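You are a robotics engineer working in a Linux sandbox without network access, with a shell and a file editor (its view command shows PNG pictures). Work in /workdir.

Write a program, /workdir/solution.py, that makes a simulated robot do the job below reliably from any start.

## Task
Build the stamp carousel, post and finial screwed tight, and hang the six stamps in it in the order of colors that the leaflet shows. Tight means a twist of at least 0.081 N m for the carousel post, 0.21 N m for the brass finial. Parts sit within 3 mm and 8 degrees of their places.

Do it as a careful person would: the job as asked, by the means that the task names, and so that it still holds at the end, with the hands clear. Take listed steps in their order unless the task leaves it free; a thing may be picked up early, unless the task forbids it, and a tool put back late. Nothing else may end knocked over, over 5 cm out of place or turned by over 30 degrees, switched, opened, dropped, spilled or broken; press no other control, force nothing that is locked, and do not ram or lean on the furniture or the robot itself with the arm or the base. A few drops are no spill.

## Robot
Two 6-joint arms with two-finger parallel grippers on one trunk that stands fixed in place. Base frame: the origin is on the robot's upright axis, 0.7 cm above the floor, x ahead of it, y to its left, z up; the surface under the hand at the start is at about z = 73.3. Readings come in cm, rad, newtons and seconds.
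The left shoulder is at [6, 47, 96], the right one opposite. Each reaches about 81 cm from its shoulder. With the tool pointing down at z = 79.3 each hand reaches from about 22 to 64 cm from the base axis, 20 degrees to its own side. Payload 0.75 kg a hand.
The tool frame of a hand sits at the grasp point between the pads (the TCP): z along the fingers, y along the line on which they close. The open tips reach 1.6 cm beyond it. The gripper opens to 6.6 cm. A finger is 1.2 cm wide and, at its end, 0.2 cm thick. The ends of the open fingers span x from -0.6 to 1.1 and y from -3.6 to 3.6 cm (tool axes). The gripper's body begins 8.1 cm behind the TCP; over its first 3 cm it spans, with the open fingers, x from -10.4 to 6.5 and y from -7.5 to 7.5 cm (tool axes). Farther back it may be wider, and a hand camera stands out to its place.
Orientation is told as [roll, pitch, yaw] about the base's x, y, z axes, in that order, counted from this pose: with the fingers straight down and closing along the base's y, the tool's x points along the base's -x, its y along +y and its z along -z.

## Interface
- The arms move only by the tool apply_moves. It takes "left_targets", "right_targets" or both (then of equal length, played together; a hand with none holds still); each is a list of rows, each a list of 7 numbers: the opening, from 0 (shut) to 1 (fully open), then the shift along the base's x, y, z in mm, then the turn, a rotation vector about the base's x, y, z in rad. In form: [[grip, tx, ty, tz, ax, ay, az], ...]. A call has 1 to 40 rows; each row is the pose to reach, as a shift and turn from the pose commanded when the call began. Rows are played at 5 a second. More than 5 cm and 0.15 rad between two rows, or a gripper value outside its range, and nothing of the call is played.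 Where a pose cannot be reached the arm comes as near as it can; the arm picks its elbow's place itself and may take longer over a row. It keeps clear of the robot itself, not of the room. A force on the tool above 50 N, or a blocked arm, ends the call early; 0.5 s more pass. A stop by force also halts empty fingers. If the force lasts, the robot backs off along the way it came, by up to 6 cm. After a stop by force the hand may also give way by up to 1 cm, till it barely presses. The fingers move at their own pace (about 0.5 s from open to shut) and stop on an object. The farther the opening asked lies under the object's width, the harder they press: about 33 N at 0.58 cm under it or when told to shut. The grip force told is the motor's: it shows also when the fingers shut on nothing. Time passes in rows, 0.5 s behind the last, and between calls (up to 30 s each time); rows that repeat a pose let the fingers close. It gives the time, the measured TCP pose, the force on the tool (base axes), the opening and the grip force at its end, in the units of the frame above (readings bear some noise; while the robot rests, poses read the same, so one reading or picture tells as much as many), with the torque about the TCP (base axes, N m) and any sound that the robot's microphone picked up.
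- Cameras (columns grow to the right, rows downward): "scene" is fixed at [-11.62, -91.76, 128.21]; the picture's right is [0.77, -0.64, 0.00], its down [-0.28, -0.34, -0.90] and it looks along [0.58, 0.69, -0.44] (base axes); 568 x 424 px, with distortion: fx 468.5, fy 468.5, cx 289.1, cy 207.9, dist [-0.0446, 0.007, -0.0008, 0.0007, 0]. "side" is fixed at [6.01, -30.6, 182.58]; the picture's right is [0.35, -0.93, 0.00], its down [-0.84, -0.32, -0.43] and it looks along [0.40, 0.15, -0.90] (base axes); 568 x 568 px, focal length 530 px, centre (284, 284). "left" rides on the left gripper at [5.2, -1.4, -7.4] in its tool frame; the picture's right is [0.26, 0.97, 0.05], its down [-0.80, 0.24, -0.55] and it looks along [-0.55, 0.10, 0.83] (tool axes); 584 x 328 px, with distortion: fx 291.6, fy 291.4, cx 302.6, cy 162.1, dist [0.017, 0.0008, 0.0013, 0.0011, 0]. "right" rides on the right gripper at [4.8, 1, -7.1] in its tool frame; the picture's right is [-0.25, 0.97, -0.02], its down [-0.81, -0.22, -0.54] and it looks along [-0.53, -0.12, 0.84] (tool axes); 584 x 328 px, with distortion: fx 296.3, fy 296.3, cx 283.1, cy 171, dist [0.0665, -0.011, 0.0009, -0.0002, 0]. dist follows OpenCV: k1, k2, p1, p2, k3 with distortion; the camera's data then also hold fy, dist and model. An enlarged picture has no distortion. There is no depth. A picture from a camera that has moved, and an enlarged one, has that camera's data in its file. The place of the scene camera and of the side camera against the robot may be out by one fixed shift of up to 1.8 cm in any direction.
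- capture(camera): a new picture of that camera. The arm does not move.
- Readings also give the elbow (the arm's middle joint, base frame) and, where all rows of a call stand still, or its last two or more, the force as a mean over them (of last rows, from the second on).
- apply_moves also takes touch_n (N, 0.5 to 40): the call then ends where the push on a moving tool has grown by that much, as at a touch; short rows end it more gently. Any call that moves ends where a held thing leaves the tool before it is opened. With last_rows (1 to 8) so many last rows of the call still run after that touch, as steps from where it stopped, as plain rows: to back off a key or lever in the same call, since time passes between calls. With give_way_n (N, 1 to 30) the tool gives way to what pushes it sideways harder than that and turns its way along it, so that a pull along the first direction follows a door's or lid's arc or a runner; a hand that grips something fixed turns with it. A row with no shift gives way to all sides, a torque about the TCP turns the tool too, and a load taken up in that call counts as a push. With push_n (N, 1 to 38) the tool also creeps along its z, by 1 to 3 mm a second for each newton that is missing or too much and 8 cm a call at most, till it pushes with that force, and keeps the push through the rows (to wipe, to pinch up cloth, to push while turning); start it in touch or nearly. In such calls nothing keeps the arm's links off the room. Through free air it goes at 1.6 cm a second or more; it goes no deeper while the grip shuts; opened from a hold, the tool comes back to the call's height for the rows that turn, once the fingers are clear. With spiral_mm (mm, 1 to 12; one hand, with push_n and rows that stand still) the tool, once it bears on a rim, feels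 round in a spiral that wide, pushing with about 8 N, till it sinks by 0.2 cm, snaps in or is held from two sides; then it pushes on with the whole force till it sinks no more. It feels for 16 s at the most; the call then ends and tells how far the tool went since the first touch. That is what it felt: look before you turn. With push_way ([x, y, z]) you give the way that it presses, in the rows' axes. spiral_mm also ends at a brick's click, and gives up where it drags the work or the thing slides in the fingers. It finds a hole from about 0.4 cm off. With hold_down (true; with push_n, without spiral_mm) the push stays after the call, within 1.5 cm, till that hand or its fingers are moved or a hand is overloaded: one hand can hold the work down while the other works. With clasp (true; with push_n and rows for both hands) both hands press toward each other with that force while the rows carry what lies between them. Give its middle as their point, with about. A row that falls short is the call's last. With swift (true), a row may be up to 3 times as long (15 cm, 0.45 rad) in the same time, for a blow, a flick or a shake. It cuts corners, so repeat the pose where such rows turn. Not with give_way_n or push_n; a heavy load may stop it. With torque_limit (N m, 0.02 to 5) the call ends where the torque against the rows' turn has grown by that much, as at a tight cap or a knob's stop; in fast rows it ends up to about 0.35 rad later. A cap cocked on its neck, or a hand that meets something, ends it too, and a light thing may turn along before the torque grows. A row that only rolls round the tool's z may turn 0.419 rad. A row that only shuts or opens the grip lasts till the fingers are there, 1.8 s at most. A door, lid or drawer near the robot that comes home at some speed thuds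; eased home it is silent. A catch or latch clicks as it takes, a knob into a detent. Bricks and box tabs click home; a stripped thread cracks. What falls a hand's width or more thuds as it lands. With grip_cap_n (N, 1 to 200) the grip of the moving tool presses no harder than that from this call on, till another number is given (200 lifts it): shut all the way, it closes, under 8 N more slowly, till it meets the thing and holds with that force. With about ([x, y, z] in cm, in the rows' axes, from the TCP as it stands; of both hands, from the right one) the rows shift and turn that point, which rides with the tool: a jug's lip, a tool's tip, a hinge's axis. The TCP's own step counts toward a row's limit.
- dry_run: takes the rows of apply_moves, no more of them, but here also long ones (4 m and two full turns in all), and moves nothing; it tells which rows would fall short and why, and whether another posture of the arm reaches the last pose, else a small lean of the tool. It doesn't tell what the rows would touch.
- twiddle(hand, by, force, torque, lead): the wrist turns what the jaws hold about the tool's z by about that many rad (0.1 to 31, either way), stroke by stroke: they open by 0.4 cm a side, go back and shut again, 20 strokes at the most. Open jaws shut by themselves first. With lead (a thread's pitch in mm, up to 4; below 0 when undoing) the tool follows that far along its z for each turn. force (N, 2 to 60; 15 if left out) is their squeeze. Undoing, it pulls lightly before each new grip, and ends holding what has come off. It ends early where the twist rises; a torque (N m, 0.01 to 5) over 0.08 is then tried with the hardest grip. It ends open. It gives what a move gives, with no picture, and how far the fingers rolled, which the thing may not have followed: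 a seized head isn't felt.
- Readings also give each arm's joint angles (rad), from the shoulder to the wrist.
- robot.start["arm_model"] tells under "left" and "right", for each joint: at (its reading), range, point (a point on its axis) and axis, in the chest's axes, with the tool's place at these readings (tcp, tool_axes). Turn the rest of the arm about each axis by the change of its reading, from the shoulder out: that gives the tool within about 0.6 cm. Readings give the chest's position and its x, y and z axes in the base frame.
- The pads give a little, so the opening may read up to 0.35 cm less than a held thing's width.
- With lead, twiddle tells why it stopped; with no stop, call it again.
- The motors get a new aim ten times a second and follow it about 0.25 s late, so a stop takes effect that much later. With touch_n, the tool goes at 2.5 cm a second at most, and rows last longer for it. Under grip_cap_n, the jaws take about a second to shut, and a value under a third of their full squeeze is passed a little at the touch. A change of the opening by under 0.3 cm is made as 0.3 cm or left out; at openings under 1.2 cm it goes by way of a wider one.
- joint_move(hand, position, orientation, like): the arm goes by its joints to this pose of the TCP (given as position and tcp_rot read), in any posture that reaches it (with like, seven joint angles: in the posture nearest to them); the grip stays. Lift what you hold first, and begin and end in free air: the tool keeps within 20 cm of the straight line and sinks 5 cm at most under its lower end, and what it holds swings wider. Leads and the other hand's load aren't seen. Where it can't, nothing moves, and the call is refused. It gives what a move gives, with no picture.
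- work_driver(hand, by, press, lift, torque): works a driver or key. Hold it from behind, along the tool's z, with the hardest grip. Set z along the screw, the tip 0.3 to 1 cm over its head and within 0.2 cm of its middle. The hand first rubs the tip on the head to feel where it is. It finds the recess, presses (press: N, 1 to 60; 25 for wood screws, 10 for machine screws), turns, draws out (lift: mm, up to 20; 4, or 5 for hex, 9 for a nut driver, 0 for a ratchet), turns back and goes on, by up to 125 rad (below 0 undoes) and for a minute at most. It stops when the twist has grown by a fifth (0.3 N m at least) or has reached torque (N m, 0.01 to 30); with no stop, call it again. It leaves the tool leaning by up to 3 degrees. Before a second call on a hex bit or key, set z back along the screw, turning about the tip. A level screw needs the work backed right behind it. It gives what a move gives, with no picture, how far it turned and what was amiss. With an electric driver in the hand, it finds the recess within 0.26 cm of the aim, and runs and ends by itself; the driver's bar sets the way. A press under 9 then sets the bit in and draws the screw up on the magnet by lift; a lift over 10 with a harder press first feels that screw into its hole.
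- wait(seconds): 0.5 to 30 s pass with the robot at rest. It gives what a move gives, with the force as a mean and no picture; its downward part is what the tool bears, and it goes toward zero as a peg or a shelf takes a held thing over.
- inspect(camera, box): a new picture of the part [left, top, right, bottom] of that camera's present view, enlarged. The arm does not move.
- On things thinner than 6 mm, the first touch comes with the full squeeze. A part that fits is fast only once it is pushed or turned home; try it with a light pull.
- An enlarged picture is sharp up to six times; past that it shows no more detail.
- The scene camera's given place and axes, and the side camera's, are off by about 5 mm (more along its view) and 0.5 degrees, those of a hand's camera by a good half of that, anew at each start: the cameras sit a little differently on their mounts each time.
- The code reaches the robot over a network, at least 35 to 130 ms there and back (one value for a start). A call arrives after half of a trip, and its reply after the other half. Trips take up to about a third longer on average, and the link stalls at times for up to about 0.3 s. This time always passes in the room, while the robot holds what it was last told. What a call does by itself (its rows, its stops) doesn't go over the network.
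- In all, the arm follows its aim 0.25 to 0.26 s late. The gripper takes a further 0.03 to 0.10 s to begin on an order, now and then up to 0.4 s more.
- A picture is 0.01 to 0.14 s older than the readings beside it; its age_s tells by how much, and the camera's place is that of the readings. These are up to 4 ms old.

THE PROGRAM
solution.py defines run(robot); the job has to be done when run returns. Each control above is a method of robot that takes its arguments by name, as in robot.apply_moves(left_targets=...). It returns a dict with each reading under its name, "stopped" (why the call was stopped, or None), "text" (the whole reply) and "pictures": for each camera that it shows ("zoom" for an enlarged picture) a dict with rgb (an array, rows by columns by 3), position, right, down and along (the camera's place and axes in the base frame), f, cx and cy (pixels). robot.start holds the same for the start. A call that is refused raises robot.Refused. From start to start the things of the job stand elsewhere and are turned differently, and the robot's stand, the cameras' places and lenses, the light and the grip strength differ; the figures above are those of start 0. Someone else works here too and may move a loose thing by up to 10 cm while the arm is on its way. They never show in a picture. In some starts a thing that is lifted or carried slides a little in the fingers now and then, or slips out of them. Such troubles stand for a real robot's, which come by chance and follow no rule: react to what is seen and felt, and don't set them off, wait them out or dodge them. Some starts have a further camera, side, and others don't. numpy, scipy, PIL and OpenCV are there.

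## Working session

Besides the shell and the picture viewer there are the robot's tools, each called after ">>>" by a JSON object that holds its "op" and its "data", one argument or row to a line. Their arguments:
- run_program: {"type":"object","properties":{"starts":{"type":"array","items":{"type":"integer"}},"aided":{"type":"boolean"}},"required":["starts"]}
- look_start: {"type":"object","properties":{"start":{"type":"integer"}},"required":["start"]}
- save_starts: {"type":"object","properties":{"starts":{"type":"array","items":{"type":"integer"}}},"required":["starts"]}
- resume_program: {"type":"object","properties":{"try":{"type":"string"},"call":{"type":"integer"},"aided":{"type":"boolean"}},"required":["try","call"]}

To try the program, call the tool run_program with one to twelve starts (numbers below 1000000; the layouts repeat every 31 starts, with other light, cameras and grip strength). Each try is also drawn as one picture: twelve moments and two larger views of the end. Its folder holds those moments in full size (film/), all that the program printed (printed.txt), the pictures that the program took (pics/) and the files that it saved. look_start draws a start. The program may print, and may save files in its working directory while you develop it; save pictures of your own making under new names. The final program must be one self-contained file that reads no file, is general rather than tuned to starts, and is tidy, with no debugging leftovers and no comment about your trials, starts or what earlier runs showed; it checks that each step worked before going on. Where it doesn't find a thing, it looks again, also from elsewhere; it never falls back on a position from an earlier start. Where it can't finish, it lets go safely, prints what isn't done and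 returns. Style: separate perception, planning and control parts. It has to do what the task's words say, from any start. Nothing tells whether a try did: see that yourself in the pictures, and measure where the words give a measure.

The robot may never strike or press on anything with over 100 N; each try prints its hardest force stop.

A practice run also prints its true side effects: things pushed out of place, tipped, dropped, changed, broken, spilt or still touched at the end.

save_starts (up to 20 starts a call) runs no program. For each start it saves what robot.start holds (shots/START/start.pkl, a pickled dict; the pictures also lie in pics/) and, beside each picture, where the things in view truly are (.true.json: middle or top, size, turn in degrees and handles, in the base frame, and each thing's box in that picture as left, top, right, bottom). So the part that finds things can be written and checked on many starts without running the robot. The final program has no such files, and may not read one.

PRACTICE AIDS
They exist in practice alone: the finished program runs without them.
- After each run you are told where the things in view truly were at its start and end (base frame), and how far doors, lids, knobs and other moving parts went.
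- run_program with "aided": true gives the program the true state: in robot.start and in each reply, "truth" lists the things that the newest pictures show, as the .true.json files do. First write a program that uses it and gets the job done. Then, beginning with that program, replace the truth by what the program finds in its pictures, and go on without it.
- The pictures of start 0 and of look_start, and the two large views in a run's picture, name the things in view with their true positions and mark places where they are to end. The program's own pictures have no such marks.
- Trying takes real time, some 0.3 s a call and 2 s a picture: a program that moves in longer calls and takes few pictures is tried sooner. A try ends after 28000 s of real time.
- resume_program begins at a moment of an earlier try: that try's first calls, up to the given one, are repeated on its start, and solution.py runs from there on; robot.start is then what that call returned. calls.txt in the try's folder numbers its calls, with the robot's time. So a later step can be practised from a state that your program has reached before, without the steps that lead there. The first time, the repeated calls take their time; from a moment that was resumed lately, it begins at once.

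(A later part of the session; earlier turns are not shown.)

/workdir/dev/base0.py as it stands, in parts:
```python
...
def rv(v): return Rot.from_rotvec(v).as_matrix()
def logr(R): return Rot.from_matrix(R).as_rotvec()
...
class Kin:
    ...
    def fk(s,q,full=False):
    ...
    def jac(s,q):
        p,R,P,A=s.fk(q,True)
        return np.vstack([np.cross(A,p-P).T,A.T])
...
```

```bash
cd /workdir; cat runs/005_start4/printed.txt; R="005_start4 005_start7 005_start16 005_start19 005_start6 005_start8"; python3 dev/leafpose.py $R | cut -c1-50; python3 dev/fitk.py $R | grep -v ' [01] rms'
```

```text
/workdir/runs/005_start4 True 2
go err [  15.1 -100.6   17.1] [-0.36  5.24 46.99] cmd [0. 0. 0.] [ 0. -0.  0.] [-14.4, -12.2, -7.4] [0.12, -0.23, 0.02]
wait err [ 16.  -99.6  16.9] [-0.36  5.24 46.99] cmd [0. 0. 0.] [ 0. -0.  0.] [-14.5, -13.6, -7.2] [0.16, -0.27, 0.05]
wait5 err [ 16.  -99.6  16.9] [-0.36  5.24 46.99] cmd [0. 0. 0.] [ 0. -0.  0.] [-14.8, -13.2, -6.7] [0.17, -0.28, 0.06]
it err [ 0.4 -2.9 -3. ] [-0.63  0.11  0.52] cmd [-16.   99.6 -16.9] [  0.36  -5.24 -46.99] [-14.2, -19.1, -6.8] [0.2, -0.16, 0.03]
it err [ 1.1  0.5 -0.8] [-0.17 -0.23 -0.23] cmd [-16.4 102.5 -13.9] [  0.98  -5.1  -47.54] [-14.7, -19.0, -5.9] [0.08, -0.1, 0.03]
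it err [0.4 1.1 1.5] [-0.11 -0.11 -0.23] cmd [-17.5 102.  -13.1] [  1.05  -4.81 -47.32] [-15.3, -19.0, -6.7] [0.17, -0.26, 0.03]
it err [0.6 1.3 1.6] [-0.   -0.23 -0.17] cmd [-17.9 100.9 -14.6] [  1.12  -4.65 -47.09] [-2.5, -3.9, 2.2] [-0.3, 0.17, 0.0]
it err [-0.1  2.  -2.4] [0.11 0.   0.06] cmd [-18.5  99.6 -16.2] [  1.04  -4.43 -46.92] [5.8, 8.5, 6.4] [-0.29, 0.09, 0.01]
it err [ 0.1  0.9 -3.4] [0.11 0.23 0.11] cmd [-18.4  97.6 -13.8] [  0.93  -4.48 -46.97] [7.5, 10.7, 4.4] [0.02, -0.14, -0.05]
it err [-0.7 -0.9 -3.7] [-0.4   0.52  0.12] cmd [-18.5  96.7 -10.4] [  0.91  -4.74 -47.08] [-5.2, -4.9, -4.5] [0.28, -0.11, 0.04]
it err [-0.2 -1.7 -3. ] [-0.57  0.4   0.12] cmd [-17.8  97.6  -6.7] [  1.49  -5.06 -47.22] [-4.3, -6.6, -4.9] [-0.04, 0.16, 0.04]
wait5 err [-0.2 -1.7 -3. ] [-0.57  0.4   0.12] cmd [-17.8  97.6  -6.7] [  1.49  -5.06 -47.22] [-6.4, -8.0, -6.1] [0.05, 0.07, 0.03]
step0 err [ 0.3 -1.2 -2.2] [-0.52  0.29  0.12] cmd [-16.3  97.6  -6.7] [  1.49  -5.06 -47.22] [-8.9, -10.3, -6.6] [0.14, -0.01, -0.01]
step0 err [ 1.1 -0.2 -0.2] [-0.17  0.11  0.11] cmd [-14.8  97.6  -6.7] [  1.49  -5.06 -47.22] [-11.0, -12.5, -7.5] [0.32, -0.14, -0.02]
step0 err [ 2.8 -0.2  2.4] [ 0.   -0.11  0.  ] cmd [-13.3  97.6  -6.7] [  1.49  -5.06 -47.22] [-13.5, -14.0, -7.8] [0.29, -0.11, -0.07]
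step0 err [ 3.1 -0.1  3.7] [ 0.11 -0.17  0.  ] cmd [-11.8  97.6  -6.7] [  1.49  -5.06 -47.22] [-13.2, -15.7, -6.9] [0.26, -0.15, -0.03]
step0 err [ 5.1 -0.7  5.6] [ 0.17 -0.29  0.  ] cmd [-10.3  97.6  -6.7] [  1.49  -5.06 -47.22] [-14.7, -16.9, -7.5] [0.27, -0.11, -0.02]
step0 err [ 7.1 -0.3  7. ] [ 0.4  -0.52  0.  ] cmd [-8.8 97.6 -6.7] [  1.49  -5.06 -47.22] [-16.7, -18.7, -6.5] [0.25, -0.14, -0.05]
step0 err [ 8.8 -0.5  7.3] [ 0.4 -0.4  0. ] cmd [-7.3 97.6 -6.7] [  1.49  -5.06 -47.22] [-15.9, -19.5, -8.6] [0.28, -0.18, -0.05]
step0 err [ 9.3 -0.7  8. ] [ 0.4 -0.4  0. ] cmd [-5.8 97.6 -6.7] [  1.49  -5.06 -47.22] [-16.0, -18.1, -7.7] [0.29, -0.14, -0.05]
step0 err [ 9.3 -0.7  8. ] [ 0.4 -0.4  0. ] cmd [-7.3 97.6 -6.7] [  1.49  -5.06 -47.22] [-3.0, -2.1, 0.4] [-0.07, 0.13, -0.01]
step0 err [ 9.3 -0.8  7.4] [ 0.4  -0.4   0.12] cmd [-8.8 97.6 -6.7] [  1.49  -5.06 -47.22] [7.0, 8.2, 7.2] [-0.21, 0.25, 0.04]
step0 err [ 9.2 -0.9  6.6] [ 0.34 -0.29  0.06] cmd [-10.3  97.6  -6.7] [  1.49  -5.06 -47.22] [8.9, 9.3, 7.8] [-0.2, 0.23, 0.03]
step0 err [ 8.4 -1.1  5.5] [ 0.23 -0.17  0.06] cmd [-11.8  97.6  -6.7] [  1.49  -5.06 -47.22] [9.3, 10.3, 6.5] [-0.19, 0.26, 0.02]
step0 err [ 6.5 -0.5  2.7] [ 0.   -0.11  0.11] cmd [-13.3  97.6  -6.7] [  1.49  -5.06 -47.22] [11.2, 11.3, 6.0] [-0.16, 0.24, 0.02]
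step0 err [4.5 0.2 0.5] [-0.17  0.11  0.11] cmd [-14.8  97.6  -6.7] [  1.49  -5.06 -47.22] [6.4, 6.6, 2.1] [-0.02, 0.13, 0.07]
step0 err [3.7 0.8 0.4] [-0.17  0.11  0.11] cmd [-16.3  97.6  -6.7] [  1.49  -5.06 -47.22] [12.8, 14.1, 6.0] [-0.12, 0.19, 0.04]
step0 err [ 2.2  0.4 -2.7] [-0.52  0.29  0.12] cmd [-17.8  97.6  -6.7] [  1.49  -5.06 -47.22] [13.5, 16.8, 5.4] [-0.19, 0.27, 0.04]
step0 err [ 0.   0.  -7.1] [-0.8   0.57  0.12] cmd [-19.3  97.6  -6.7] [  1.49  -5.06 -47.22] [16.1, 18.7, 4.7] [-0.19, 0.21, 0.04]
step0 err [-1.2  0.3 -8.6] [-0.92  0.69  0.12] cmd [-20.8  97.6  -6.7] [  1.49  -5.06 -47.22] [16.8, 20.0, 3.7] [-0.15, 0.18, 0.02]
step0 err [-2.6 -0.7 -8.6] [-1.03  0.69  0.12] cmd [-22.3  97.6  -6.7] [  1.49  -5.06 -47.22] [16.9, 20.5, 4.0] [-0.18, 0.25, 0.03]
step0 err [-4.2 -0.6 -7.6] [-1.03  0.69  0.12] cmd [-23.8  97.6  -6.7] [  1.49  -5.06 -47.22] [17.3, 20.3, 4.2] [-0.19, 0.25, 0.02]
step1 err [-4.9 -0.9 -7.8] [-1.03  0.69  0.12] cmd [-23.8  99.1  -6.7] [  1.49  -5.06 -47.22] [5.8, 6.1, -2.7] [0.01, 0.11, 0.04]
step1 err [-5.4  0.8 -5.1] [-0.8   0.51  0.12] cmd [-23.8 100.6  -6.7] [  1.49  -5.06 -47.22] [-5.9, -7.5, -7.4] [0.28, -0.11, 0.02]
step1 err [-5.4  2.2 -2.7] [-0.63  0.29  0.06] cmd [-23.8 102.1  -6.7] [  1.49  -5.06 -47.22] [-7.0, -9.9, -7.8] [0.3, -0.14, 0.03]
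step1 err [-5.9  2.7 -2.5] [-0.63  0.29  0.06] cmd [-23.8 103.6  -6.7] [  1.49  -5.06 -47.22] [-5.3, -7.6, -6.9] [0.12, -0.01, 0.03]
step1 err [-5.9  4.2 -1. ] [-0.29  0.11  0.11] cmd [-23.8 105.1  -6.7] [  1.49  -5.06 -47.22] [-8.5, -11.6, -7.4] [0.29, -0.1, 0.04]
step1 err [-6.3  6.3  1.9] [-0.11 -0.11  0.11] cmd [-23.8 106.6  -6.7] [  1.49  -5.06 -47.22] [-10.5, -15.3, -7.9] [0.28, -0.13, 0.01]
step1 err [-5.6  7.3  6.2] [ 0.23 -0.29  0.12] cmd [-23.8 108.1  -6.7] [  1.49  -5.06 -47.22] [-13.1, -18.1, -6.7] [0.27, -0.14, 0.03]
step1 err [-5.7  9.6  8.9] [ 0.4  -0.52  0.06] cmd [-23.8 109.6  -6.7] [  1.49  -5.06 -47.22] [-15.0, -19.2, -7.6] [0.26, -0.14, 0.04]
step1 err [-5.7  9.8  8.9] [ 0.4  -0.52  0.06] cmd [-23.8 108.1  -6.7] [  1.49  -5.06 -47.22] [1.9, 2.0, 4.0] [-0.23, 0.31, 0.05]
step1 err [-5.7  9.8  8.9] [ 0.52 -0.52  0.06] cmd [-23.8 106.6  -6.7] [  1.49  -5.06 -47.22] [2.5, 2.3, 4.1] [-0.17, 0.25, 0.02]
step1 err [-5.8  9.3  6.6] [ 0.29 -0.4   0.12] cmd [-23.8 105.1  -6.7] [  1.49  -5.06 -47.22] [7.3, 9.3, 5.9] [-0.21, 0.25, -0.03]
step1 err [-6.1  8.   3.3] [ 0.11 -0.23  0.11] cmd [-23.8 103.6  -6.7] [  1.49  -5.06 -47.22] [9.3, 12.0, 5.8] [-0.2, 0.22, -0.04]
step1 err [-6.2  6.6 -0.4] [-0.23  0.    0.  ] cmd [-23.8 102.1  -6.7] [  1.49  -5.06 -47.22] [11.2, 13.5, 6.6] [-0.21, 0.27, -0.04]
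step1 err [-5.6  6.  -0.3] [-0.23  0.06  0.  ] cmd [-23.8 100.6  -6.7] [  1.49  -5.06 -47.22] [10.8, 13.7, 5.4] [-0.1, 0.19, -0.09]
step1 err [-6.7  3.8 -5.5] [-0.69  0.4   0.12] cmd [-23.8  99.1  -6.7] [  1.49  -5.06 -47.22] [14.3, 18.9, 5.0] [-0.18, 0.29, -0.01]
step1 err [-6.5  1.8 -8.2] [-0.97  0.69  0.12] cmd [-23.8  97.6  -6.7] [  1.49  -5.06 -47.22] [16.9, 22.2, 3.3] [-0.21, 0.28, -0.06]
step1 err [-6.1  0.8 -8.1] [-0.97  0.69  0.12] cmd [-23.8  96.1  -6.7] [  1.49  -5.06 -47.22] [16.3, 21.3, 4.5] [-0.24, 0.21, -0.06]
step1 err [-5.9 -0.8 -7.8] [-0.97  0.69  0.01] cmd [-23.8  94.6  -6.7] [  1.49  -5.06 -47.22] [15.9, 21.3, 3.1] [-0.21, 0.23, -0.04]
step1 err [-5.2 -2.5 -7.9] [-0.97  0.69  0.01] cmd [-23.8  93.1  -6.7] [  1.49  -5.06 -47.22] [15.7, 20.9, 4.7] [-0.18, 0.26, -0.05]
step1 err [-5.6 -4.2 -7.7] [-0.97  0.69  0.01] cmd [-23.8  91.6  -6.7] [  1.49  -5.06 -47.22] [15.7, 20.7, 4.8] [-0.25, 0.22, -0.02]
step2 err [-5.2 -4.7 -7.2] [-0.97  0.69  0.01] cmd [-23.8  91.6  -5.2] [  1.49  -5.06 -47.22] [13.5, 18.7, 0.4] [0.0, 0.04, -0.05]
step2 err [-5.3 -5.2 -6.6] [-0.97  0.69  0.01] cmd [-23.8  91.6  -3.7] [  1.49  -5.06 -47.22] [9.6, 12.0, -2.3] [0.23, -0.18, -0.01]
step2 err [-6.1 -5.8 -6.3] [-1.2   0.92  0.01] cmd [-23.8  91.6  -2.2] [  1.49  -5.06 -47.22] [7.2, 8.1, -3.6] [0.19, -0.1, -0.02]
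step2 err [-6.7 -6.6 -5.3] [-1.43  1.03  0.01] cmd [-23.8  91.6  -0.7] [  1.49  -5.06 -47.22] [-2.1, -2.8, -8.9] [0.29, -0.15, -0.04]
step2 err [-6.8 -6.7 -4.6] [-1.32  0.92  0.01] cmd [-23.8  91.6   0.8] [  1.49  -5.06 -47.22] [2.9, 3.7, -5.9] [0.24, -0.15, -0.01]
step2 err [-7.3 -7.5 -3.3] [-1.49  1.09  0.01] cmd [-23.8  91.6   2.3] [  1.49  -5.06 -47.22] [-1.2, -0.6, -8.1] [0.28, -0.11, -0.03]
step2 err [-6.5 -6.5  0.9] [-1.2   0.8   0.01] cmd [-23.8  91.6   3.8] [  1.49  -5.06 -47.22] [-2.5, -3.1, -9.2] [0.26, -0.19, 0.02]
step2 err [-6.1 -5.9  3. ] [-1.09  0.8   0.01] cmd [-23.8  91.6   5.3] [  1.49  -5.06 -47.22] [-3.6, -4.1, -9.2] [0.24, -0.15, -0.02]
step2 err [-5.9 -5.7  3.1] [-1.09  0.69  0.01] cmd [-23.8  91.6   3.8] [  1.49  -5.06 -47.22] [9.0, 11.1, 0.2] [-0.23, 0.23, -0.02]
step2 err [-5.6 -5.4  3.2] [-0.92  0.57  0.  ] cmd [-23.8  91.6   2.3] [  1.49  -5.06 -47.22] [9.4, 11.4, 1.6] [-0.23, 0.27, 0.01]
step2 err [-5.  -4.8  2. ] [-0.69  0.46  0.  ] cmd [-23.8  91.6   0.8] [  1.49  -5.06 -47.22] [14.6, 18.4, 5.1] [-0.22, 0.23, -0.03]
step2 err [-4.8 -4.6  2. ] [-0.69  0.4   0.  ] cmd [-23.8  91.6  -0.7] [  1.49  -5.06 -47.22] [10.8, 14.6, 3.5] [-0.19, 0.21, 0.02]
step2 err [-4.5 -4.2  1.4] [-0.52  0.29  0.  ] cmd [-23.8  91.6  -2.2] [  1.49  -5.06 -47.22] [13.1, 17.4, 4.4] [-0.22, 0.22, -0.02]
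step2 err [-5.2 -5.  -2.5] [-0.69  0.52  0.  ] cmd [-23.8  91.6  -3.7] [  1.49  -5.06 -47.22] [15.3, 17.1, 3.9] [-0.19, 0.2, -0.04]
step2 err [-5.3 -4.9 -3.5] [-0.69  0.52  0.  ] cmd [-23.8  91.6  -5.2] [  1.49  -5.06 -47.22] [15.1, 17.9, 4.4] [-0.23, 0.26, -0.01]
step2 err [-5.2 -4.6 -4.9] [-0.69  0.4   0.  ] cmd [-23.8  91.6  -6.7] [  1.49  -5.06 -47.22] [14.1, 17.5, 4.5] [-0.19, 0.23, 0.01]
step2 err [-4.9 -4.5 -5.7] [-0.63  0.4   0.  ] cmd [-23.8  91.6  -8.2] [  1.49  -5.06 -47.22] [13.9, 16.7, 4.4] [-0.22, 0.26, -0.02]
step2 err [-5.4 -5.  -8.2] [-0.8   0.52  0.  ] cmd [-23.8  91.6  -9.7] [  1.49  -5.06 -47.22] [15.3, 18.8, 3.7] [-0.2, 0.22, 0.02]
step2 err [ -6.2  -6.  -11.6] [-1.03  0.57  0.01] cmd [-23.8  91.6 -11.2] [  1.49  -5.06 -47.22] [16.5, 19.8, 3.7] [-0.23, 0.25, -0.04]
step2 err [ -6.2  -5.9 -11.6] [-0.92  0.57  0.  ] cmd [-23.8  91.6 -12.7] [  1.49  -5.06 -47.22] [10.6, 13.4, 2.7] [-0.23, 0.24, -0.04]
005_start4 105 0.01 [176, 50, 54, 162, 43, 98, 70,
005_start7 110 0.015 [193, 89, 75, 149, 67, 125, 6
005_start16 105 0.011 [175, 128, 103, 128, 84, 160
005_start19 102 0.014 [146, 91, 164, 217, 54, 149,
005_start6 110 0.013 [175, 128, 134, 157, 58, 154,
005_start8 97 0.011 [176, 144, 119, 160, 88, 164, 
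== 005_start4 {'name': 'carousel leaflet', 'centre': [69.4, -7.9, 87.8], 'size': [42.0, 19.3, 26.5], 'yaw': -89.0, 'tilt': 0, 'foot_top_z': [74.5, 101.0]}
left 44 2 rms [0.68 0.51 0.65 0.04 0.1  0.05] leaf [67.22 -8.48 87.79] tilt 59.71 roll 0.05 yaw -89.20 dq [ 0.51  0.48 -0.42  0.05 -0.63  1.56] [ 0.64 -1.06  1.67] [-0.04  0.25 -1.56]
right 50 2 rms [0.31 0.2  0.22 0.02 0.04 0.03] leaf [67.18 -7.95 87.74] tilt 59.71 roll 0.06 yaw -88.69 dq [ 0.1   0.37 -0.12 -0.18  0.33  0.96] [-1.99  0.18  8.79] [-0.04  0.02  0.97]
== 005_start7 {'name': 'carousel leaflet', 'centre': [69.3, -9.4, 87.9], 'size': [42.0, 19.3, 26.5], 'yaw': -91.0, 'tilt': 0, 'foot_top_z': [74.6, 101.2]}
left 54 2 rms [0.57 0.55 0.67 0.04 0.1  0.05] leaf [67.59 -8.64 88.29] tilt 59.97 roll 0.16 yaw -90.79 dq [ 0.23 -0.    0.15 -2.19 -0.65 -2.16] [ 1.03  2.75 -3.85] [ 0.03 -0.04  2.16]
right 56 2 rms [0.52 0.58 0.47 0.04 0.06 0.06] leaf [67.45 -9.75 88.15] tilt 59.80 roll -0.03 yaw -91.57 dq [ 0.03  0.24 -0.23 -0.93 -0.11 -0.81] [-0.08 -1.65  1.54] [-0.19  0.18 -0.8 ]
== 005_start16 {'name': 'carousel leaflet', 'centre': [72.6, -8.9, 87.0], 'size': [42.0, 19.3, 26.5], 'yaw': -90.0, 'tilt': 0, 'foot_top_z': [73.7, 100.3]}
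left 52 2 rms [0.47 0.44 0.44 0.03 0.06 0.05] leaf [70.43 -9.04 87.12] tilt 59.86 roll 0.03 yaw -89.65 dq [-0.01  0.09  0.06  0.44 -0.26  0.37] [-1.21  2.65  4.33] [-0.09  0.09 -0.37]
right 48 2 rms [0.34 0.48 0.44 0.04 0.07 0.05] leaf [70.59 -9.4  87.74] tilt 60.39 roll 0.03 yaw -89.98 dq [ 0.14 -0.35  0.05 -1.56  0.7  -1.01] [-0.99 -0.35  1.71] [ 0.05  0.08 -1.02]
== 005_start19 {'name': 'carousel leaflet', 'centre': [73.6, 6.2, 87.3], 'size': [42.0, 19.3, 26.5], 'yaw': -83.0, 'tilt': 0, 'foot_top_z': [74.0, 100.6]}
left 53 2 rms [0.46 0.5  0.76 0.04 0.11 0.05] leaf [71.64  5.9  87.9 ] tilt 60.23 roll 0.07 yaw -82.62 dq [-0.14 -0.05 -0.44  0.52 -0.15 -1.45] [-0.9   0.43  3.74] [0.04 0.14 1.45]
right 46 2 rms [0.41 1.3  0.45 0.06 0.1  0.08] leaf [69.23  7.35 87.63] tilt 59.95 roll -0.12 yaw -81.05 dq [ 2.18 -0.09  0.29 -2.39  2.07  1.29] [-0.33  1.48 -0.77] [-0.02 -0.22  1.29]
== 005_start6 {'name': 'carousel leaflet', 'centre': [72.1, -4.8, 87.4], 'size': [42.0, 19.3, 26.5], 'yaw': -85.0, 'tilt': 0, 'foot_top_z': [74.1, 100.7]}
left 52 2 rms [0.42 0.35 0.46 0.03 0.06 0.04] leaf [69.89 -5.08 87.9 ] tilt 60.12 roll 0.07 yaw -85.56 dq [ 0.17 -0.14 -0.11 -0.06 -0.04 -2.64] [-0.74  1.25  0.19] [-0.05 -0.44  2.64]
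right 57 2 rms [0.36 0.36 0.51 0.04 0.06 0.04] leaf [70.56 -5.66 87.69] tilt 59.91 roll -0.08 yaw -85.96 dq [-0.08  0.21 -0.34 -1.44 -0.25  0.61] [ 4.45  1.93 -6.75] [-0.2   0.09  0.62]
== 005_start8 {'name': 'carousel leaflet', 'centre': [68.6, -4.9, 87.9], 'size': [42.0, 19.3, 26.5], 'yaw': -101.0, 'tilt': 0, 'foot_top_z': [74.6, 101.2]}
left 59 2 rms [0.39 0.33 0.61 0.04 0.08 0.04] leaf [66.55 -4.36 87.98] tilt 59.79 roll 0.07 yaw -100.96 dq [-0.42  0.11  0.08  0.68  0.07  0.85] [-0.25  1.28  4.65] [ 0.15 -0.02 -0.85]
right 36 2 rms [0.28 0.31 0.36 0.02 0.04 0.03] leaf [65.94 -3.32 88.14] tilt 60.01 roll 0.17 yaw -100.24 dq [ 0.08 -0.08 -0.01  2.71 -0.42 -1.93] [-2.92 -2.26 -0.77] [ 0.3   0.1  -1.94]
```

```bash
cd /workdir && cat > dev/fric.py <<'E'
import sys,pickle,numpy as np
sys.path.insert(0,'dev')
from base0 import *
from scipy.optimize import least_squares
np.set_printoptions(precision=2,suppress=True,linewidth=170)
def ik(kin,p,R,q):
    q=q.copy()
    for i in range(8):
        a,B=kin.fk(q);q+=np.linalg.solve(kin.jac(q),np.r_[p-a,logr(R@B.T)])
    return q
def grav(kin,q):
    p,R,P,A=kin.fk(q,True)
    cs=[(1,(P[1]+P[2])/2,.8),(2,(P[2]+P[4])/2,.75),(5,P[4]+(p-P[4])*.4+R[:,0]*-1,1.0)]
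    return np.array([sum(m*np.cross((c-P[j])/100,[0,0,-9.8])@A[j] for k,c,m in cs if k>=j) for j in range(6)])
if __name__=='__main__':
  seen=0
  for run in('005_start4','005_start8'):
    for l in pickle.load(open(f'runs/{run}/log.pkl','rb'))[2]:
        x={k:v for k,v in l[3].items() if not any(w in k for w in('_position','_rot','force','moment','width','angles','elbow','chest','text','clock','allow')) and v}
        if x and seen<5: print(run,x);seen+=1
  for run in('004_start4','004_start7','004_start16','004_start19'):
    start,T,log=pickle.load(open(f'runs/{run}/log.pkl','rb'))
    for side in('left','right'):
        kin=Kin(start,side);L=[l for l in log if l[0]==side]
        Q=np.array([np.array(l[3][side+'_joint angles'])[[0,1,3,4,5,6]] for l in L])
        QC=np.array([ik(kin,l[1],l[2],q) for l,q in zip(L,Q)])
        QB=np.array([ik(kin,b[1]+.1*(a[1]-b[1]),rv(.1*logr(a[2]@b[2].T))@b[2],q) for a,b,q in zip(L,L[1:],Q[1:])])
        S=np.sign(QC[1:]-QB);E=(Q-QC)[1:]*1000;G=np.array([grav(kin,q) for q in Q[1:]])
        Ji=[np.linalg.inv(kin.jac(q)) for q in Q[1:]]
        def res(x): return E-(-S*x[:6]+G*x[6:12]+np.array([J@np.r_[x[12:15],l[2]@x[15:18]] for J,l in zip(Ji,L[1:])])*1000)
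        f=least_squares(lambda x:np.r_[res(x).ravel(),x[6:12]*.01],np.zeros(18),loss='soft_l1')
        print(run,side,'dead',f.x[:6],'sag',f.x[7:11],'off',f.x[12:15]*10,f.x[15:18]*1000,'rms',res(f.x).std(0))
  print(G.mean(0))
E
python3 dev/fric.py
cat > dev/fitk2.py <<'E'
import sys; sys.path.insert(0,'dev')
from fric import *
def camT(p): return p['position'],Rot.from_matrix(np.c_[p['right'],p['down'],p['along']]).as_matrix()
for run in sys.argv[1:]:
    start,T,log=pickle.load(open(f'runs/{run}/log.pkl','rb'));P,obs,X=pickle.load(open(f'runs/{run}/poses.pkl','rb'))
    D=[];K=[Kin(start,s) for s in('left','right')]
    for i,(c,R,n) in P.items():
        if n<70: continue
        side=log[i][0];k=int(side=='right');kin=K[k]
        q=np.array(log[i][3][side+'_joint angles'])[[0,1,3,4,5,6]]
        pc,Rc=camT(log[i][4]);p,Rt=kin.fk(q)
        D.append((k,q,pc,Rc,c,R,p,Rt,grav(kin,q)))
    R0=D[0][3]@D[0][5].T;t0=D[0][2]-R0@D[0][4]
    def res(x):
        RL=rv(x[:3])@R0;tL=t0+x[3:6];out=[]
        for k,q,pc,Rc,c,R,p,Rt,g in D:
            y=x[7+k*16:23+k*16]
            p2,R2=K[k].fk(q+y[:6]+np.r_[0,y[12:16],0]*g/1000)
            p2=p2+R2@y[6:9];R2=R2@rv(y[9:12]);dR=R2@Rt.T
            out.append(np.r_[(RL@c*(1+x[6])+tL-(p2+dR@(pc-p)))*10,np.degrees(logr(RL@R@(dR@Rc).T))])
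        return np.array(out)
    w=np.r_[np.zeros(7),np.tile([10]*6+[.5]*3+[30]*3+[.01]*4,2)]
    f=least_squares(lambda x:np.r_[(res(x)*[1,1,1,5,5,5]).ravel(),x*w],np.zeros(39),loss='soft_l1',x_scale='jac',max_nfev=15)
    RL=rv(f.x[:3])@R0
    print(run,res(f.x).std(0),t0+f.x[3:6],T['carousel leaflet']['centre'],T['carousel leaflet']['yaw'],'tilt %.2f roll %.2f yaw %.2f'%tuple(np.degrees([np.arccos(-RL[2,2]),RL[2,0],np.arctan2(RL[1,0],RL[0,0])])),'sc %.4f'%f.x[6])
    for k in(0,1):
        y=f.x[7+k*16:23+k*16];print('   ',np.degrees(y[:6]),y[6:9]*10,np.degrees(y[9:12]),y[12:16])
E
python3 dev/fitk2.py 005_start4 005_start7 005_start16 005_start19 005_start6
```

```text
005_start4 {'right hand out of reach, approached as far as the arm can': 'row 5 (row 5: joint 5 at its end (1 is at the shoulder); short by 1.7 cm and 0.105 rad)'}
005_start4 {'right hand out of reach, approached as far as the arm can': "row 6 (row 6: the arm can't take that pose from this posture; short by 1.8 cm and 0.087 rad)"}
005_start4 {'right hand out of reach, approached as far as the arm can': 'row 4 (row 4: the arm is stretched; short by 2.6 cm and 0.087 rad)'}
005_start4 {'right hand out of reach, approached as far as the arm can': 'row 8 (row 8: joint 5 at its end (1 is at the shoulder); short by 0.8 cm and 0.122 rad)'}
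005_start4 {'right hand out of reach, approached as far as the arm can': 'row 6 (row 6: the arm is stretched; short by 1.1 cm and 0.052 rad)'}
004_start4 left dead [ 3.21 11.22  7.3   6.78  3.6   2.89] sag [ -0.01   2.98 -17.94 -11.49] off [-3.01 -2.87  5.5 ] [ 23.32 -16.95   7.44] rms [1323.97  438.91  947.19 7034.93  831.22 6299.08]
004_start4 right dead [ 3.53 11.72  8.14  3.08  2.48  4.17] sag [ 1.65  2.35 -2.21 -2.75] off [ 0.62 -0.02  7.86] [-17.92 -27.2    3.82] rms [ 3.85 13.72  5.2   2.59  4.53  4.47]
004_start7 left dead [ 5.34 11.9   9.24  3.01  5.22  8.77] sag [  2.99  -1.78 -13.35  -1.77] off [-2.13  3.16  3.86] [ 15.44 -17.21   5.45] rms [ 1773.97  1056.16  2294.86 16028.86  1782.62 15426.64]
004_start7 right dead [ 3.17 13.56  7.89  2.92  4.34  4.08] sag [ 2.52  1.94  3.77 -2.32] off [0.3  0.37 8.79] [-17.84 -28.92  -0.08] rms [ 1.8  12.89  3.4   2.74  3.07  3.05]
004_start16 left dead [ 1.37 10.07  8.87  3.89  3.8   6.83] sag [  0.16  -1.61 -21.43  22.5 ] off [-4.74 -1.33 -2.41] [16.11 -5.54 11.92] rms [ 3536.66  6524.81  3346.03 15175.4   3346.03 20341.1 ]
004_start16 right dead [ 2.38 12.04  5.04  2.31  2.19  2.36] sag [ 2.28  0.97 14.81 19.46] off [0.57 0.95 9.94] [-17.92 -31.23  -2.05] rms [ 3.94 12.73  6.23  2.36  5.23  4.01]
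004_start19 left dead [52.15 16.98  4.55 -3.86 20.64  5.52] sag [   6.91   13.36   52.98 -101.85] off [15.19 14.01 38.92] [-22.88 -80.32 -19.77] rms [13068.97  2560.44   504.91  5849.86  2921.84 20192.  ]
004_start19 right dead [ 2.95 13.86  5.76  2.54  3.76  3.  ] sag [ 2.53  0.74  6.48 10.19] off [-0.28 -0.76  7.78] [-16.51 -26.46  -1.05] rms [ 1.77 12.88  3.47  2.58  3.05  3.64]
[ 0.    5.4   4.28  0.28  0.24 -0.  ]
005_start4 [0.29 0.25 0.28 0.02 0.04 0.03] [67.42 -8.29 87.77] [69.4, -7.9, 87.8] -89.0 tilt 59.73 roll 0.03 yaw -89.02 sc -0.0000
    [ 0.33  0.52 -0.27  0.05 -0.62  2.82] [ 0.58 -0.83  1.86] [-0.02  0.23 -0.28] [-0.07 -0.65  0.81  0.24]
    [-0.23  0.41 -0.17 -0.18  0.34  1.74] [-1.99  0.21  8.73] [-0.06  0.02  0.19] [-0.1   0.05 -0.59 -0.54]
005_start7 [0.5  0.49 0.62 0.08 0.07 0.06] [67.25 -8.93 87.67] [69.3, -9.4, 87.9] -91.0 tilt 59.52 roll 0.11 yaw -90.91 sc 0.0050
    [ 0.5  -0.14  0.3  -2.04 -0.78 -2.11] [ 2.08  1.97 -4.08] [ 0.13 -0.    2.05] [0.53 0.92 5.89 1.38]
    [ 0.65  0.9  -0.47 -0.9  -0.11 -0.83] [ 0.13 -1.47  1.78] [-0.21  0.18 -0.81] [-0.48 -0.13  3.8   2.67]
005_start16 [0.4  0.42 0.39 0.04 0.07 0.05] [70.34 -9.2  87.35] [72.6, -8.9, 87.0] -90.0 tilt 60.05 roll 0.09 yaw -89.80 sc -0.0007
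    [ 0.15  0.1  -0.06  0.37 -0.25  0.67] [-1.36  2.61  4.35] [-0.12  0.01 -0.07] [-0.15  0.19 -0.57 -0.53]
    [ 0.33 -0.17  0.13 -1.48  0.66 -1.82] [-1.24 -0.45  1.93] [-0.01  0.11 -0.19] [-0.15  0.2   4.06  1.32]
005_start19 [0.39 0.65 0.59 0.05 0.08 0.07] [71.32  5.22 87.58] [73.6, 6.2, 87.3] -83.0 tilt 60.03 roll -0.04 yaw -83.10 sc 0.0027
    [ 0.4   0.21 -0.8   0.57 -0.17 -2.98] [-0.8  -0.04  3.86] [ 0.01  0.19 -0.14] [-0.13  1.29  2.11 -0.17]
    [ 0.14  0.11  0.18 -2.43  2.07  2.54] [-0.35  1.77 -0.35] [ 0.04 -0.26 -0.01] [-0.18 -0.13  0.09 -0.02]
005_start6 [0.35 0.32 0.49 0.03 0.06 0.03] [70.12 -4.87 87.64] [72.1, -4.8, 87.4] -85.0 tilt 59.94 roll -0.01 yaw -85.29 sc 0.0010
    [-0.07  0.09 -0.22 -0.01 -0.06 -5.26] [-0.77  0.97  0.16] [-0.1  -0.38 -0.02] [-0.12  0.27  1.06 -0.41]
    [ 0.61  0.27 -0.51 -1.48 -0.27  1.11] [ 4.5   2.05 -6.76] [-0.17  0.1   0.12] [0.03 0.57 0.07 0.42]
```

```bash
mkdir -p /workdir/dev/src && cd /workdir/dev && cat > src/00_head.py <<'E'
"""Builds the stamp carousel and hangs the six stamps in the leaflet's order of colours.

The file has five parts: geometry, perception, planning, control and the job itself.
Lengths are in cm, angles in rad, poses are 4 x 4 matrices in the base frame.
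"""
import itertools

import cv2
import numpy as np
from scipy.optimize import least_squares, linear_sum_assignment
from scipy.spatial import ConvexHull
from scipy.spatial.transform import Rotation

SIDES = ("left", "right")
OUTWARD = {"left": 1.0, "right": -1.0}
COLOURS = ("red", "yellow", "green", "blue", "white", "black")
UP = np.array([0.0, 0.0, 1.0])


class Trouble(Exception):
    """A step did not work out."""


E
cat > src/10_geom.py <<'E'
# ======================================================================================
# Geometry
# ======================================================================================

def norm(vector):
    return np.linalg.norm(vector, axis=-1)


def unit(vector):
    vector = np.asarray(vector, float)
    return vector / np.maximum(norm(vector), 1e-12)[..., None]


def wrap(angle, period=2 * np.pi):
    return (angle + period / 2) % period - period / 2


def heading(angle):
    """The level unit vector at this azimuth."""
    return np.array([np.cos(angle), np.sin(angle), 0.0])


def azimuth(vector):
    return np.arctan2(vector[1], vector[0])


def rotation(vector):
    return cv2.Rodrigues(np.asarray(vector, float))[0]


def rotation_vector(matrix):
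    return Rotation.from_matrix(matrix[..., :3, :3]).as_rotvec()


def make_pose(position=(0, 0, 0), axes=np.eye(3)):
    pose = np.eye(4)
    pose[:3, :3] = axes[:3, :3]
    pose[:3, 3] = position
    return pose


def inverse(pose):
    return make_pose(-pose[:3, 3] @ pose[:3, :3], pose[:3, :3].T)


def place(pose, points):
    """Points of the pose's own frame, in the frame that the pose is given in."""
    return np.asarray(points, float) @ pose[:3, :3].T + pose[:3, 3]


def shifted(pose, shift):
    return make_pose(pose[:3, 3] + shift, pose)


def turned(pose, vector, about=None):
    """The pose after a turn by a rotation vector about a point (its own origin if none)."""
    about = pose[:3, 3] if about is None else about
    turn = rotation(vector)
    return make_pose(about + turn @ (pose[:3, 3] - about), turn @ pose[:3, :3])


def turn_onto(direction, goal):
    """The rotation vector of the least turn that lays one direction on another."""
    cross = np.cross(direction, goal)
    return unit(cross) * np.arctan2(norm(cross), np.dot(direction, goal))


def lean(pose, direction=UP):
    """The angle between a pose's z axis and a direction."""
    return np.arccos(np.clip(pose[:3, 2] @ direction, -1, 1))


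def upright(position, yaw=0.0):
    return make_pose(position, rotation(UP * yaw))


def tool_axes(yaw, tilt=0.0, roll=0.0):
    """Tool axes: fingers down, then raised by tilt toward the azimuth yaw, then rolled about themselves."""
    return rotation(UP * yaw) @ rotation([0, np.pi - tilt, 0]) @ rotation(UP * roll)


def between(start, goal, shares):
    """Poses on the straight way from start to goal."""
    shares = np.asarray(shares, float)[:, None]
    poses = np.tile(np.eye(4), (len(shares), 1, 1))
    turn = rotation_vector(goal[:3, :3] @ start[:3, :3].T)
    poses[:, :3, :3] = Rotation.from_rotvec(shares * turn).as_matrix() @ start[:3, :3]
    poses[:, :3, 3] = start[:3, 3] + shares * (goal[:3, 3] - start[:3, 3])
    return poses


def axis_turns(axis, angles):
    """Rotation matrices about the y (1) or z (2) axis for an array of angles."""
    angles = np.asarray(angles, float)
    i, j = (axis + 1) % 3, (axis + 2) % 3
    matrices = np.zeros(angles.shape + (3, 3))
    matrices[..., axis, axis] = 1
    matrices[..., i, i] = matrices[..., j, j] = np.cos(angles)
    matrices[..., j, i] = np.sin(angles)
    matrices[..., i, j] = -matrices[..., j, i]
    return matrices


class Kinematics:
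    """One arm: waist, shoulder, elbow and a roll-pitch-roll wrist. Works on arrays of postures, too."""

    JOINTS = [0, 1, 3, 4, 5, 6]
    STRETCH = 0.98

    def __init__(self, model, chest):
        points = np.array(model["point"]) + chest
        self.limits = np.array(model["range"])[self.JOINTS]
        self.mirror = np.sign(model["axis"][0][2])
        self.shoulder = points[1]
        upper = points[3] - points[1]
        self.upper_arm = norm(upper)
        self.crook = np.arctan2(upper @ heading(self.mirror * model["at"][0]), upper[2]) - model["at"][1]
        self.forearm = norm(points[5] - points[3])
        self.hand = norm(np.array(model["tcp"]) + chest - points[5])

    def _forearm_axes(self, q):
        return axis_turns(2, self.mirror * q[..., 0]) @ axis_turns(1, q[..., 1] + q[..., 2])

    def elbow_and_wrist(self, q):
        upper = axis_turns(2, self.mirror * q[..., 0]) @ axis_turns(1, q[..., 1] + self.crook)
        elbow = self.shoulder + self.upper_arm * upper[..., 2]
        return elbow, elbow + self.forearm * self._forearm_axes(q)[..., 2]

    def forward(self, q):
        q = np.asarray(q, float)
        pose = np.zeros(q.shape[:-1] + (4, 4))
        pose[..., :3, :3] = (self._forearm_axes(q) @ axis_turns(2, self.mirror * q[..., 3])
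                             @ axis_turns(1, q[..., 4]) @ axis_turns(2, self.mirror * q[..., 5]))
        pose[..., :3, 3] = self.elbow_and_wrist(q)[1] + self.hand * pose[..., :3, 2]
        pose[..., 3, 3] = 1
        return pose

    def solve(self, pose):
        """Joint angles for a tool pose, elbow up and wrist bent down; NaN beyond the arm's reach."""
        wrist = pose[..., :3, 3] - self.hand * pose[..., :3, 2] - self.shoulder
        a, b, reach = self.upper_arm, self.forearm, norm(wrist)
        bend = np.arccos(np.clip((reach ** 2 - a * a - b * b) / (2 * a * b), -1, 1))
        q = np.zeros(pose.shape[:-2] + (6,))
        q[..., 0] = self.mirror * np.arctan2(wrist[..., 1], wrist[..., 0])
        q[..., 1] = np.arccos(wrist[..., 2] / reach) - np.arctan2(b * np.sin(bend), a + b * np.cos(bend)) - self.crook
        q[..., 2] = bend + self.crook
        rest = np.swapaxes(self._forearm_axes(q), -1, -2) @ pose[..., :3, :3]
        q[..., 3] = self.mirror * np.arctan2(rest[..., 1, 2], rest[..., 0, 2])
        q[..., 4] = np.arccos(np.clip(rest[..., 2, 2], -1, 1))
        q[..., 5] = self.mirror * np.arctan2(rest[..., 2, 1], -rest[..., 2, 0])
        return np.where((reach < self.STRETCH * (a + b))[..., None], q, np.nan)

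    def slack(self, q):
        """How far a posture is from the joints' ends and from a straight wrist; negative if it is no good."""
        room = np.minimum(q - self.limits[:, 0], self.limits[:, 1] - q).min(axis=-1)
        return np.nan_to_num(np.minimum(room - 0.08, q[..., 4] - 0.15), nan=-1.0)

    def jacobian(self, q, point):
        """Shift of a point of the tool's frame, and turn of the tool, for a small turn of each joint."""
        here, moved = self.forward(q), self.forward(q + 1e-5 * np.eye(6))
        shift = moved[:, :3, :3] @ point + moved[:, :3, 3] - place(here, point)
        return np.hstack([shift, rotation_vector(moved[:, :3, :3] @ here[:3, :3].T)]).T / 1e-5


E
cat > build.sh <<'E'
#!/bin/bash
# usage: build.sh [extra files appended]
cd /workdir/dev; cat src/*.py "$@" > /workdir/solution.py; python3 -m py_compile /workdir/solution.py && wc -l /workdir/solution.py
E
chmod +x build.sh
cat > x_settle.py <<'E'
import pickle
def run(robot):
    side='right';kin=Kinematics(robot.start['arm_model'][side],np.array([0,0,96.]))
    S={'o':robot.start};log=[]
    def meas():
        o=S['o'];return kin.solve(make_pose(o[side+'_position'],Rotation.from_euler('xyz',o[side+'_tcp_rot']).as_matrix()@tool_axes(0)))
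    S['aim']=meas()
    def send(qs,tag):
        A=kin.forward(S['aim']);P=kin.forward(np.array(qs))
        rows=np.c_[np.ones(len(P)),(P[:,:3,3]-A[:3,3])*10,rotation_vector(P[:,:3,:3]@A[:3,:3].T)]
        S['o']=robot.apply_moves(right_targets=rows.tolist());S['aim']=np.array(qs[-1])
        log.append((tag,S['aim'].copy(),meas(),S['g'].copy(),S['o']['right_ft_force'],S['o']['right_joint angles']))
    def line(q,n): return [S['aim']+(q-S['aim'])*(1-np.cos(np.pi*k/n))/2 for k in range(1,n+1)]
    robot.apply_moves(left_targets=[[1,0,20*k,3*k,0,0,0] for k in range(1,10)])
    D=np.array([3,9,6,3,3,3])*1e-3
    rng=np.random.default_rng(0)
    S['g']=g=kin.solve(make_pose([38,-8,95],tool_axes(.6)))
    send(line(g,12),'go')
    for j in range(5):
        for sg in [1]*12+[-1]*16:
            send([S['aim']+np.eye(6)[j]*sg*.002],'j%d'%j)
    for t in range(6):
        S['g']=g=kin.solve(make_pose(np.array([38,-8,95])+rng.uniform(-3,3,3),tool_axes(.6)))
        send(line(g,5),'go');a=g.copy()
        for i in range(4):
            send([a+D*2.2*(1-k/12)*(-1)**k for k in range(13)],'dither');a=a+g-meas()
        back=np.array([-.01,-.025,-.015,-.01,-.01,-.01]);a=a+D
        for i in range(4):
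            send([a+(back-2*D)*k for k in(1,1,.6,.3,.1,0)],'ilc');a=a+g-meas()
    pickle.dump((robot.start['arm_model'],log),open('log.pkl','wb'))
E
./build.sh x_settle.py; python3 - <<'E'
import sys,pickle;sys.path.insert(0,'/workdir')
from solution import *
for n in (0,1,9):
  s=pickle.load(open(f'/workdir/shots/{n}/start.pkl','rb'))
  for side in SIDES:
    m=s['arm_model'][side];k=Kinematics(m,np.array([0,0,96.]));q=np.array(m['at'])[k.JOINTS];T=k.forward(q)
    print(np.round([k.upper_arm,k.crook,k.forearm,k.hand],4),np.round(T[:3,3]-m['tcp'],3),np.abs(T[:3,:3]-np.array(m['tool_axes'])).max().round(4),np.abs(T[:3,:3].T-np.array(m['tool_axes'])).max().round(4),np.abs(k.solve(T)-q).max().round(6),np.abs(T[:3,:3]-Rotation.from_euler('xyz',s[side+'_tcp_rot']).as_matrix()@tool_axes(0)).max().round(4))
E
```

```text
217 /workdir/solution.py
[30.5889  0.1959 30.0021 19.9721] [-3.0000e-03  2.0000e-03  9.5999e+01] 0.0216 0.001 0.0 0.0013
[30.5901  0.196  30.0005 19.9808] [-5.0000e-03  2.0000e-03  9.6003e+01] 0.0118 0.0008 0.0 0.0013
[30.5826  0.1958 30.0016 19.9709] [-9.0000e-03  7.0000e-03  9.5995e+01] 0.0169 0.0009 0.0 0.0014
[30.5848  0.1959 29.9971 19.9719] [-1.1000e-02 -5.0000e-03  9.6005e+01] 0.0162 0.0009 0.0 0.0015
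[30.5873  0.1959 29.9989 19.9748] [-1.2000e-02 -5.0000e-03  9.6003e+01] 0.0616 0.0009 0.0 0.0023
[30.5839  0.196  29.9942 19.9722] [-9.0000e-03 -4.0000e-03  9.5996e+01] 0.0142 0.0008 0.0 0.0012
```

>>> {"op": "run_program", "data": {
  "starts": [4,7]
}}

```text
start 4: the program ran to its end; ended at 249 s after 196 calls; force stops 0; side effects: none; picture: runs/006_start4/film.png
truly, at the start (base frame, cm): carousel foot middle [46.1, -9.4, 76.1], turned 108.0 degrees; stamp holder disc middle [46.1, -43.6, 75.9], turned 42.0 degrees; white office stamp middle [49.8, 17.0, 78.5], turned 34.0 degrees; yellow office stamp middle [30.0, 26.6, 78.5], turned -141.0 degrees; green office stamp middle [42.1, 11.6, 78.5], turned -73.0 degrees; blue office stamp middle [48.5, 26.6, 78.5], turned 177.0 degrees; red office stamp middle [42.7, 19.1, 78.5], turned -30.0 degrees; black office stamp middle [27.9, 19.5, 78.5], turned -1.0 degrees; carousel post middle [32.1, -32.2, 81.5], turned 63.0 degrees; brass finial middle [34.9, -39.9, 76.1], turned -29.0 degrees; stamp board middle [39.4, 22.0, 74.8], turned -50.0 degrees; carousel leaflet middle [69.4, -7.9, 87.8], turned -89.0 degrees; carousel board middle [38.9, -42.8, 75.3], turned -101.0 degrees
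truly, at the end (base frame, cm): carousel foot middle [46.1, -9.4, 76.1], turned 108.0 degrees; stamp holder disc middle [46.1, -43.6, 75.9], turned 42.0 degrees; white office stamp middle [49.8, 17.0, 78.5], turned 34.0 degrees; yellow office stamp middle [30.0, 26.6, 78.5], turned -141.0 degrees; green office stamp middle [42.1, 11.6, 78.5], turned -73.0 degrees; blue office stamp middle [48.5, 26.6, 78.5], turned 177.0 degrees; red office stamp middle [42.7, 19.1, 78.5], turned -30.0 degrees; black office stamp middle [27.9, 19.5, 78.5], turned -1.0 degrees; carousel post middle [32.1, -32.2, 81.5], turned 63.0 degrees; brass finial middle [34.9, -39.9, 76.1], turned -29.0 degrees; stamp board middle [39.4, 22.0, 74.8], turned -50.0 degrees; carousel leaflet middle [69.4, -7.9, 87.8], turned -89.0 degrees; carousel board middle [38.9, -42.8, 75.3], turned -101.0 degrees

start 7: the program ran to its end; ended at 253 s after 196 calls; force stops 0; side effects: none; picture: runs/006_start7/film.png
truly, at the start (base frame, cm): carousel foot middle [45.1, -2.2, 76.2], turned 99.0 degrees; stamp holder disc middle [47.4, -36.3, 76.0], turned 83.0 degrees; red office stamp middle [36.1, 9.7, 78.6], turned 137.0 degrees; yellow office stamp middle [40.9, 15.3, 78.6], turned 162.0 degrees; green office stamp middle [56.0, 32.1, 77.9], turned -90.0 degrees; blue office stamp middle [47.2, 28.0, 78.6], turned -99.0 degrees; white office stamp middle [42.6, 9.1, 78.6], turned 173.0 degrees; black office stamp middle [28.6, 31.0, 78.6], turned 150.0 degrees; carousel post middle [31.9, -37.1, 81.5], turned 172.0 degrees; brass finial middle [33.2, -53.8, 76.2], turned -176.0 degrees; stamp board middle [36.6, 19.6, 75.0], turned -91.0 degrees; carousel leaflet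 middle [69.3, -9.4, 87.9], turned -91.0 degrees; carousel board middle [40.3, -47.1, 75.4], turned -92.0 degrees
truly, at the end (base frame, cm): carousel foot middle [45.1, -2.2, 76.2], turned 99.0 degrees; stamp holder disc middle [47.4, -36.3, 76.0], turned 83.0 degrees; red office stamp middle [36.1, 9.7, 78.6], turned 137.0 degrees; yellow office stamp middle [40.9, 15.3, 78.6], turned 162.0 degrees; green office stamp middle [56.0, 32.1, 77.9], turned -90.0 degrees; blue office stamp middle [47.2, 28.0, 78.6], turned -99.0 degrees; white office stamp middle [42.6, 9.1, 78.6], turned 173.0 degrees; black office stamp middle [28.6, 31.0, 78.6], turned 150.0 degrees; carousel post middle [31.9, -37.1, 81.5], turned 172.0 degrees; brass finial middle [33.2, -53.8, 76.2], turned -176.0 degrees; stamp board middle [36.6, 19.6, 75.0], turned -91.0 degrees; carousel leaflet middle [69.3, -9.4, 87.9], turned -91.0 degrees
```

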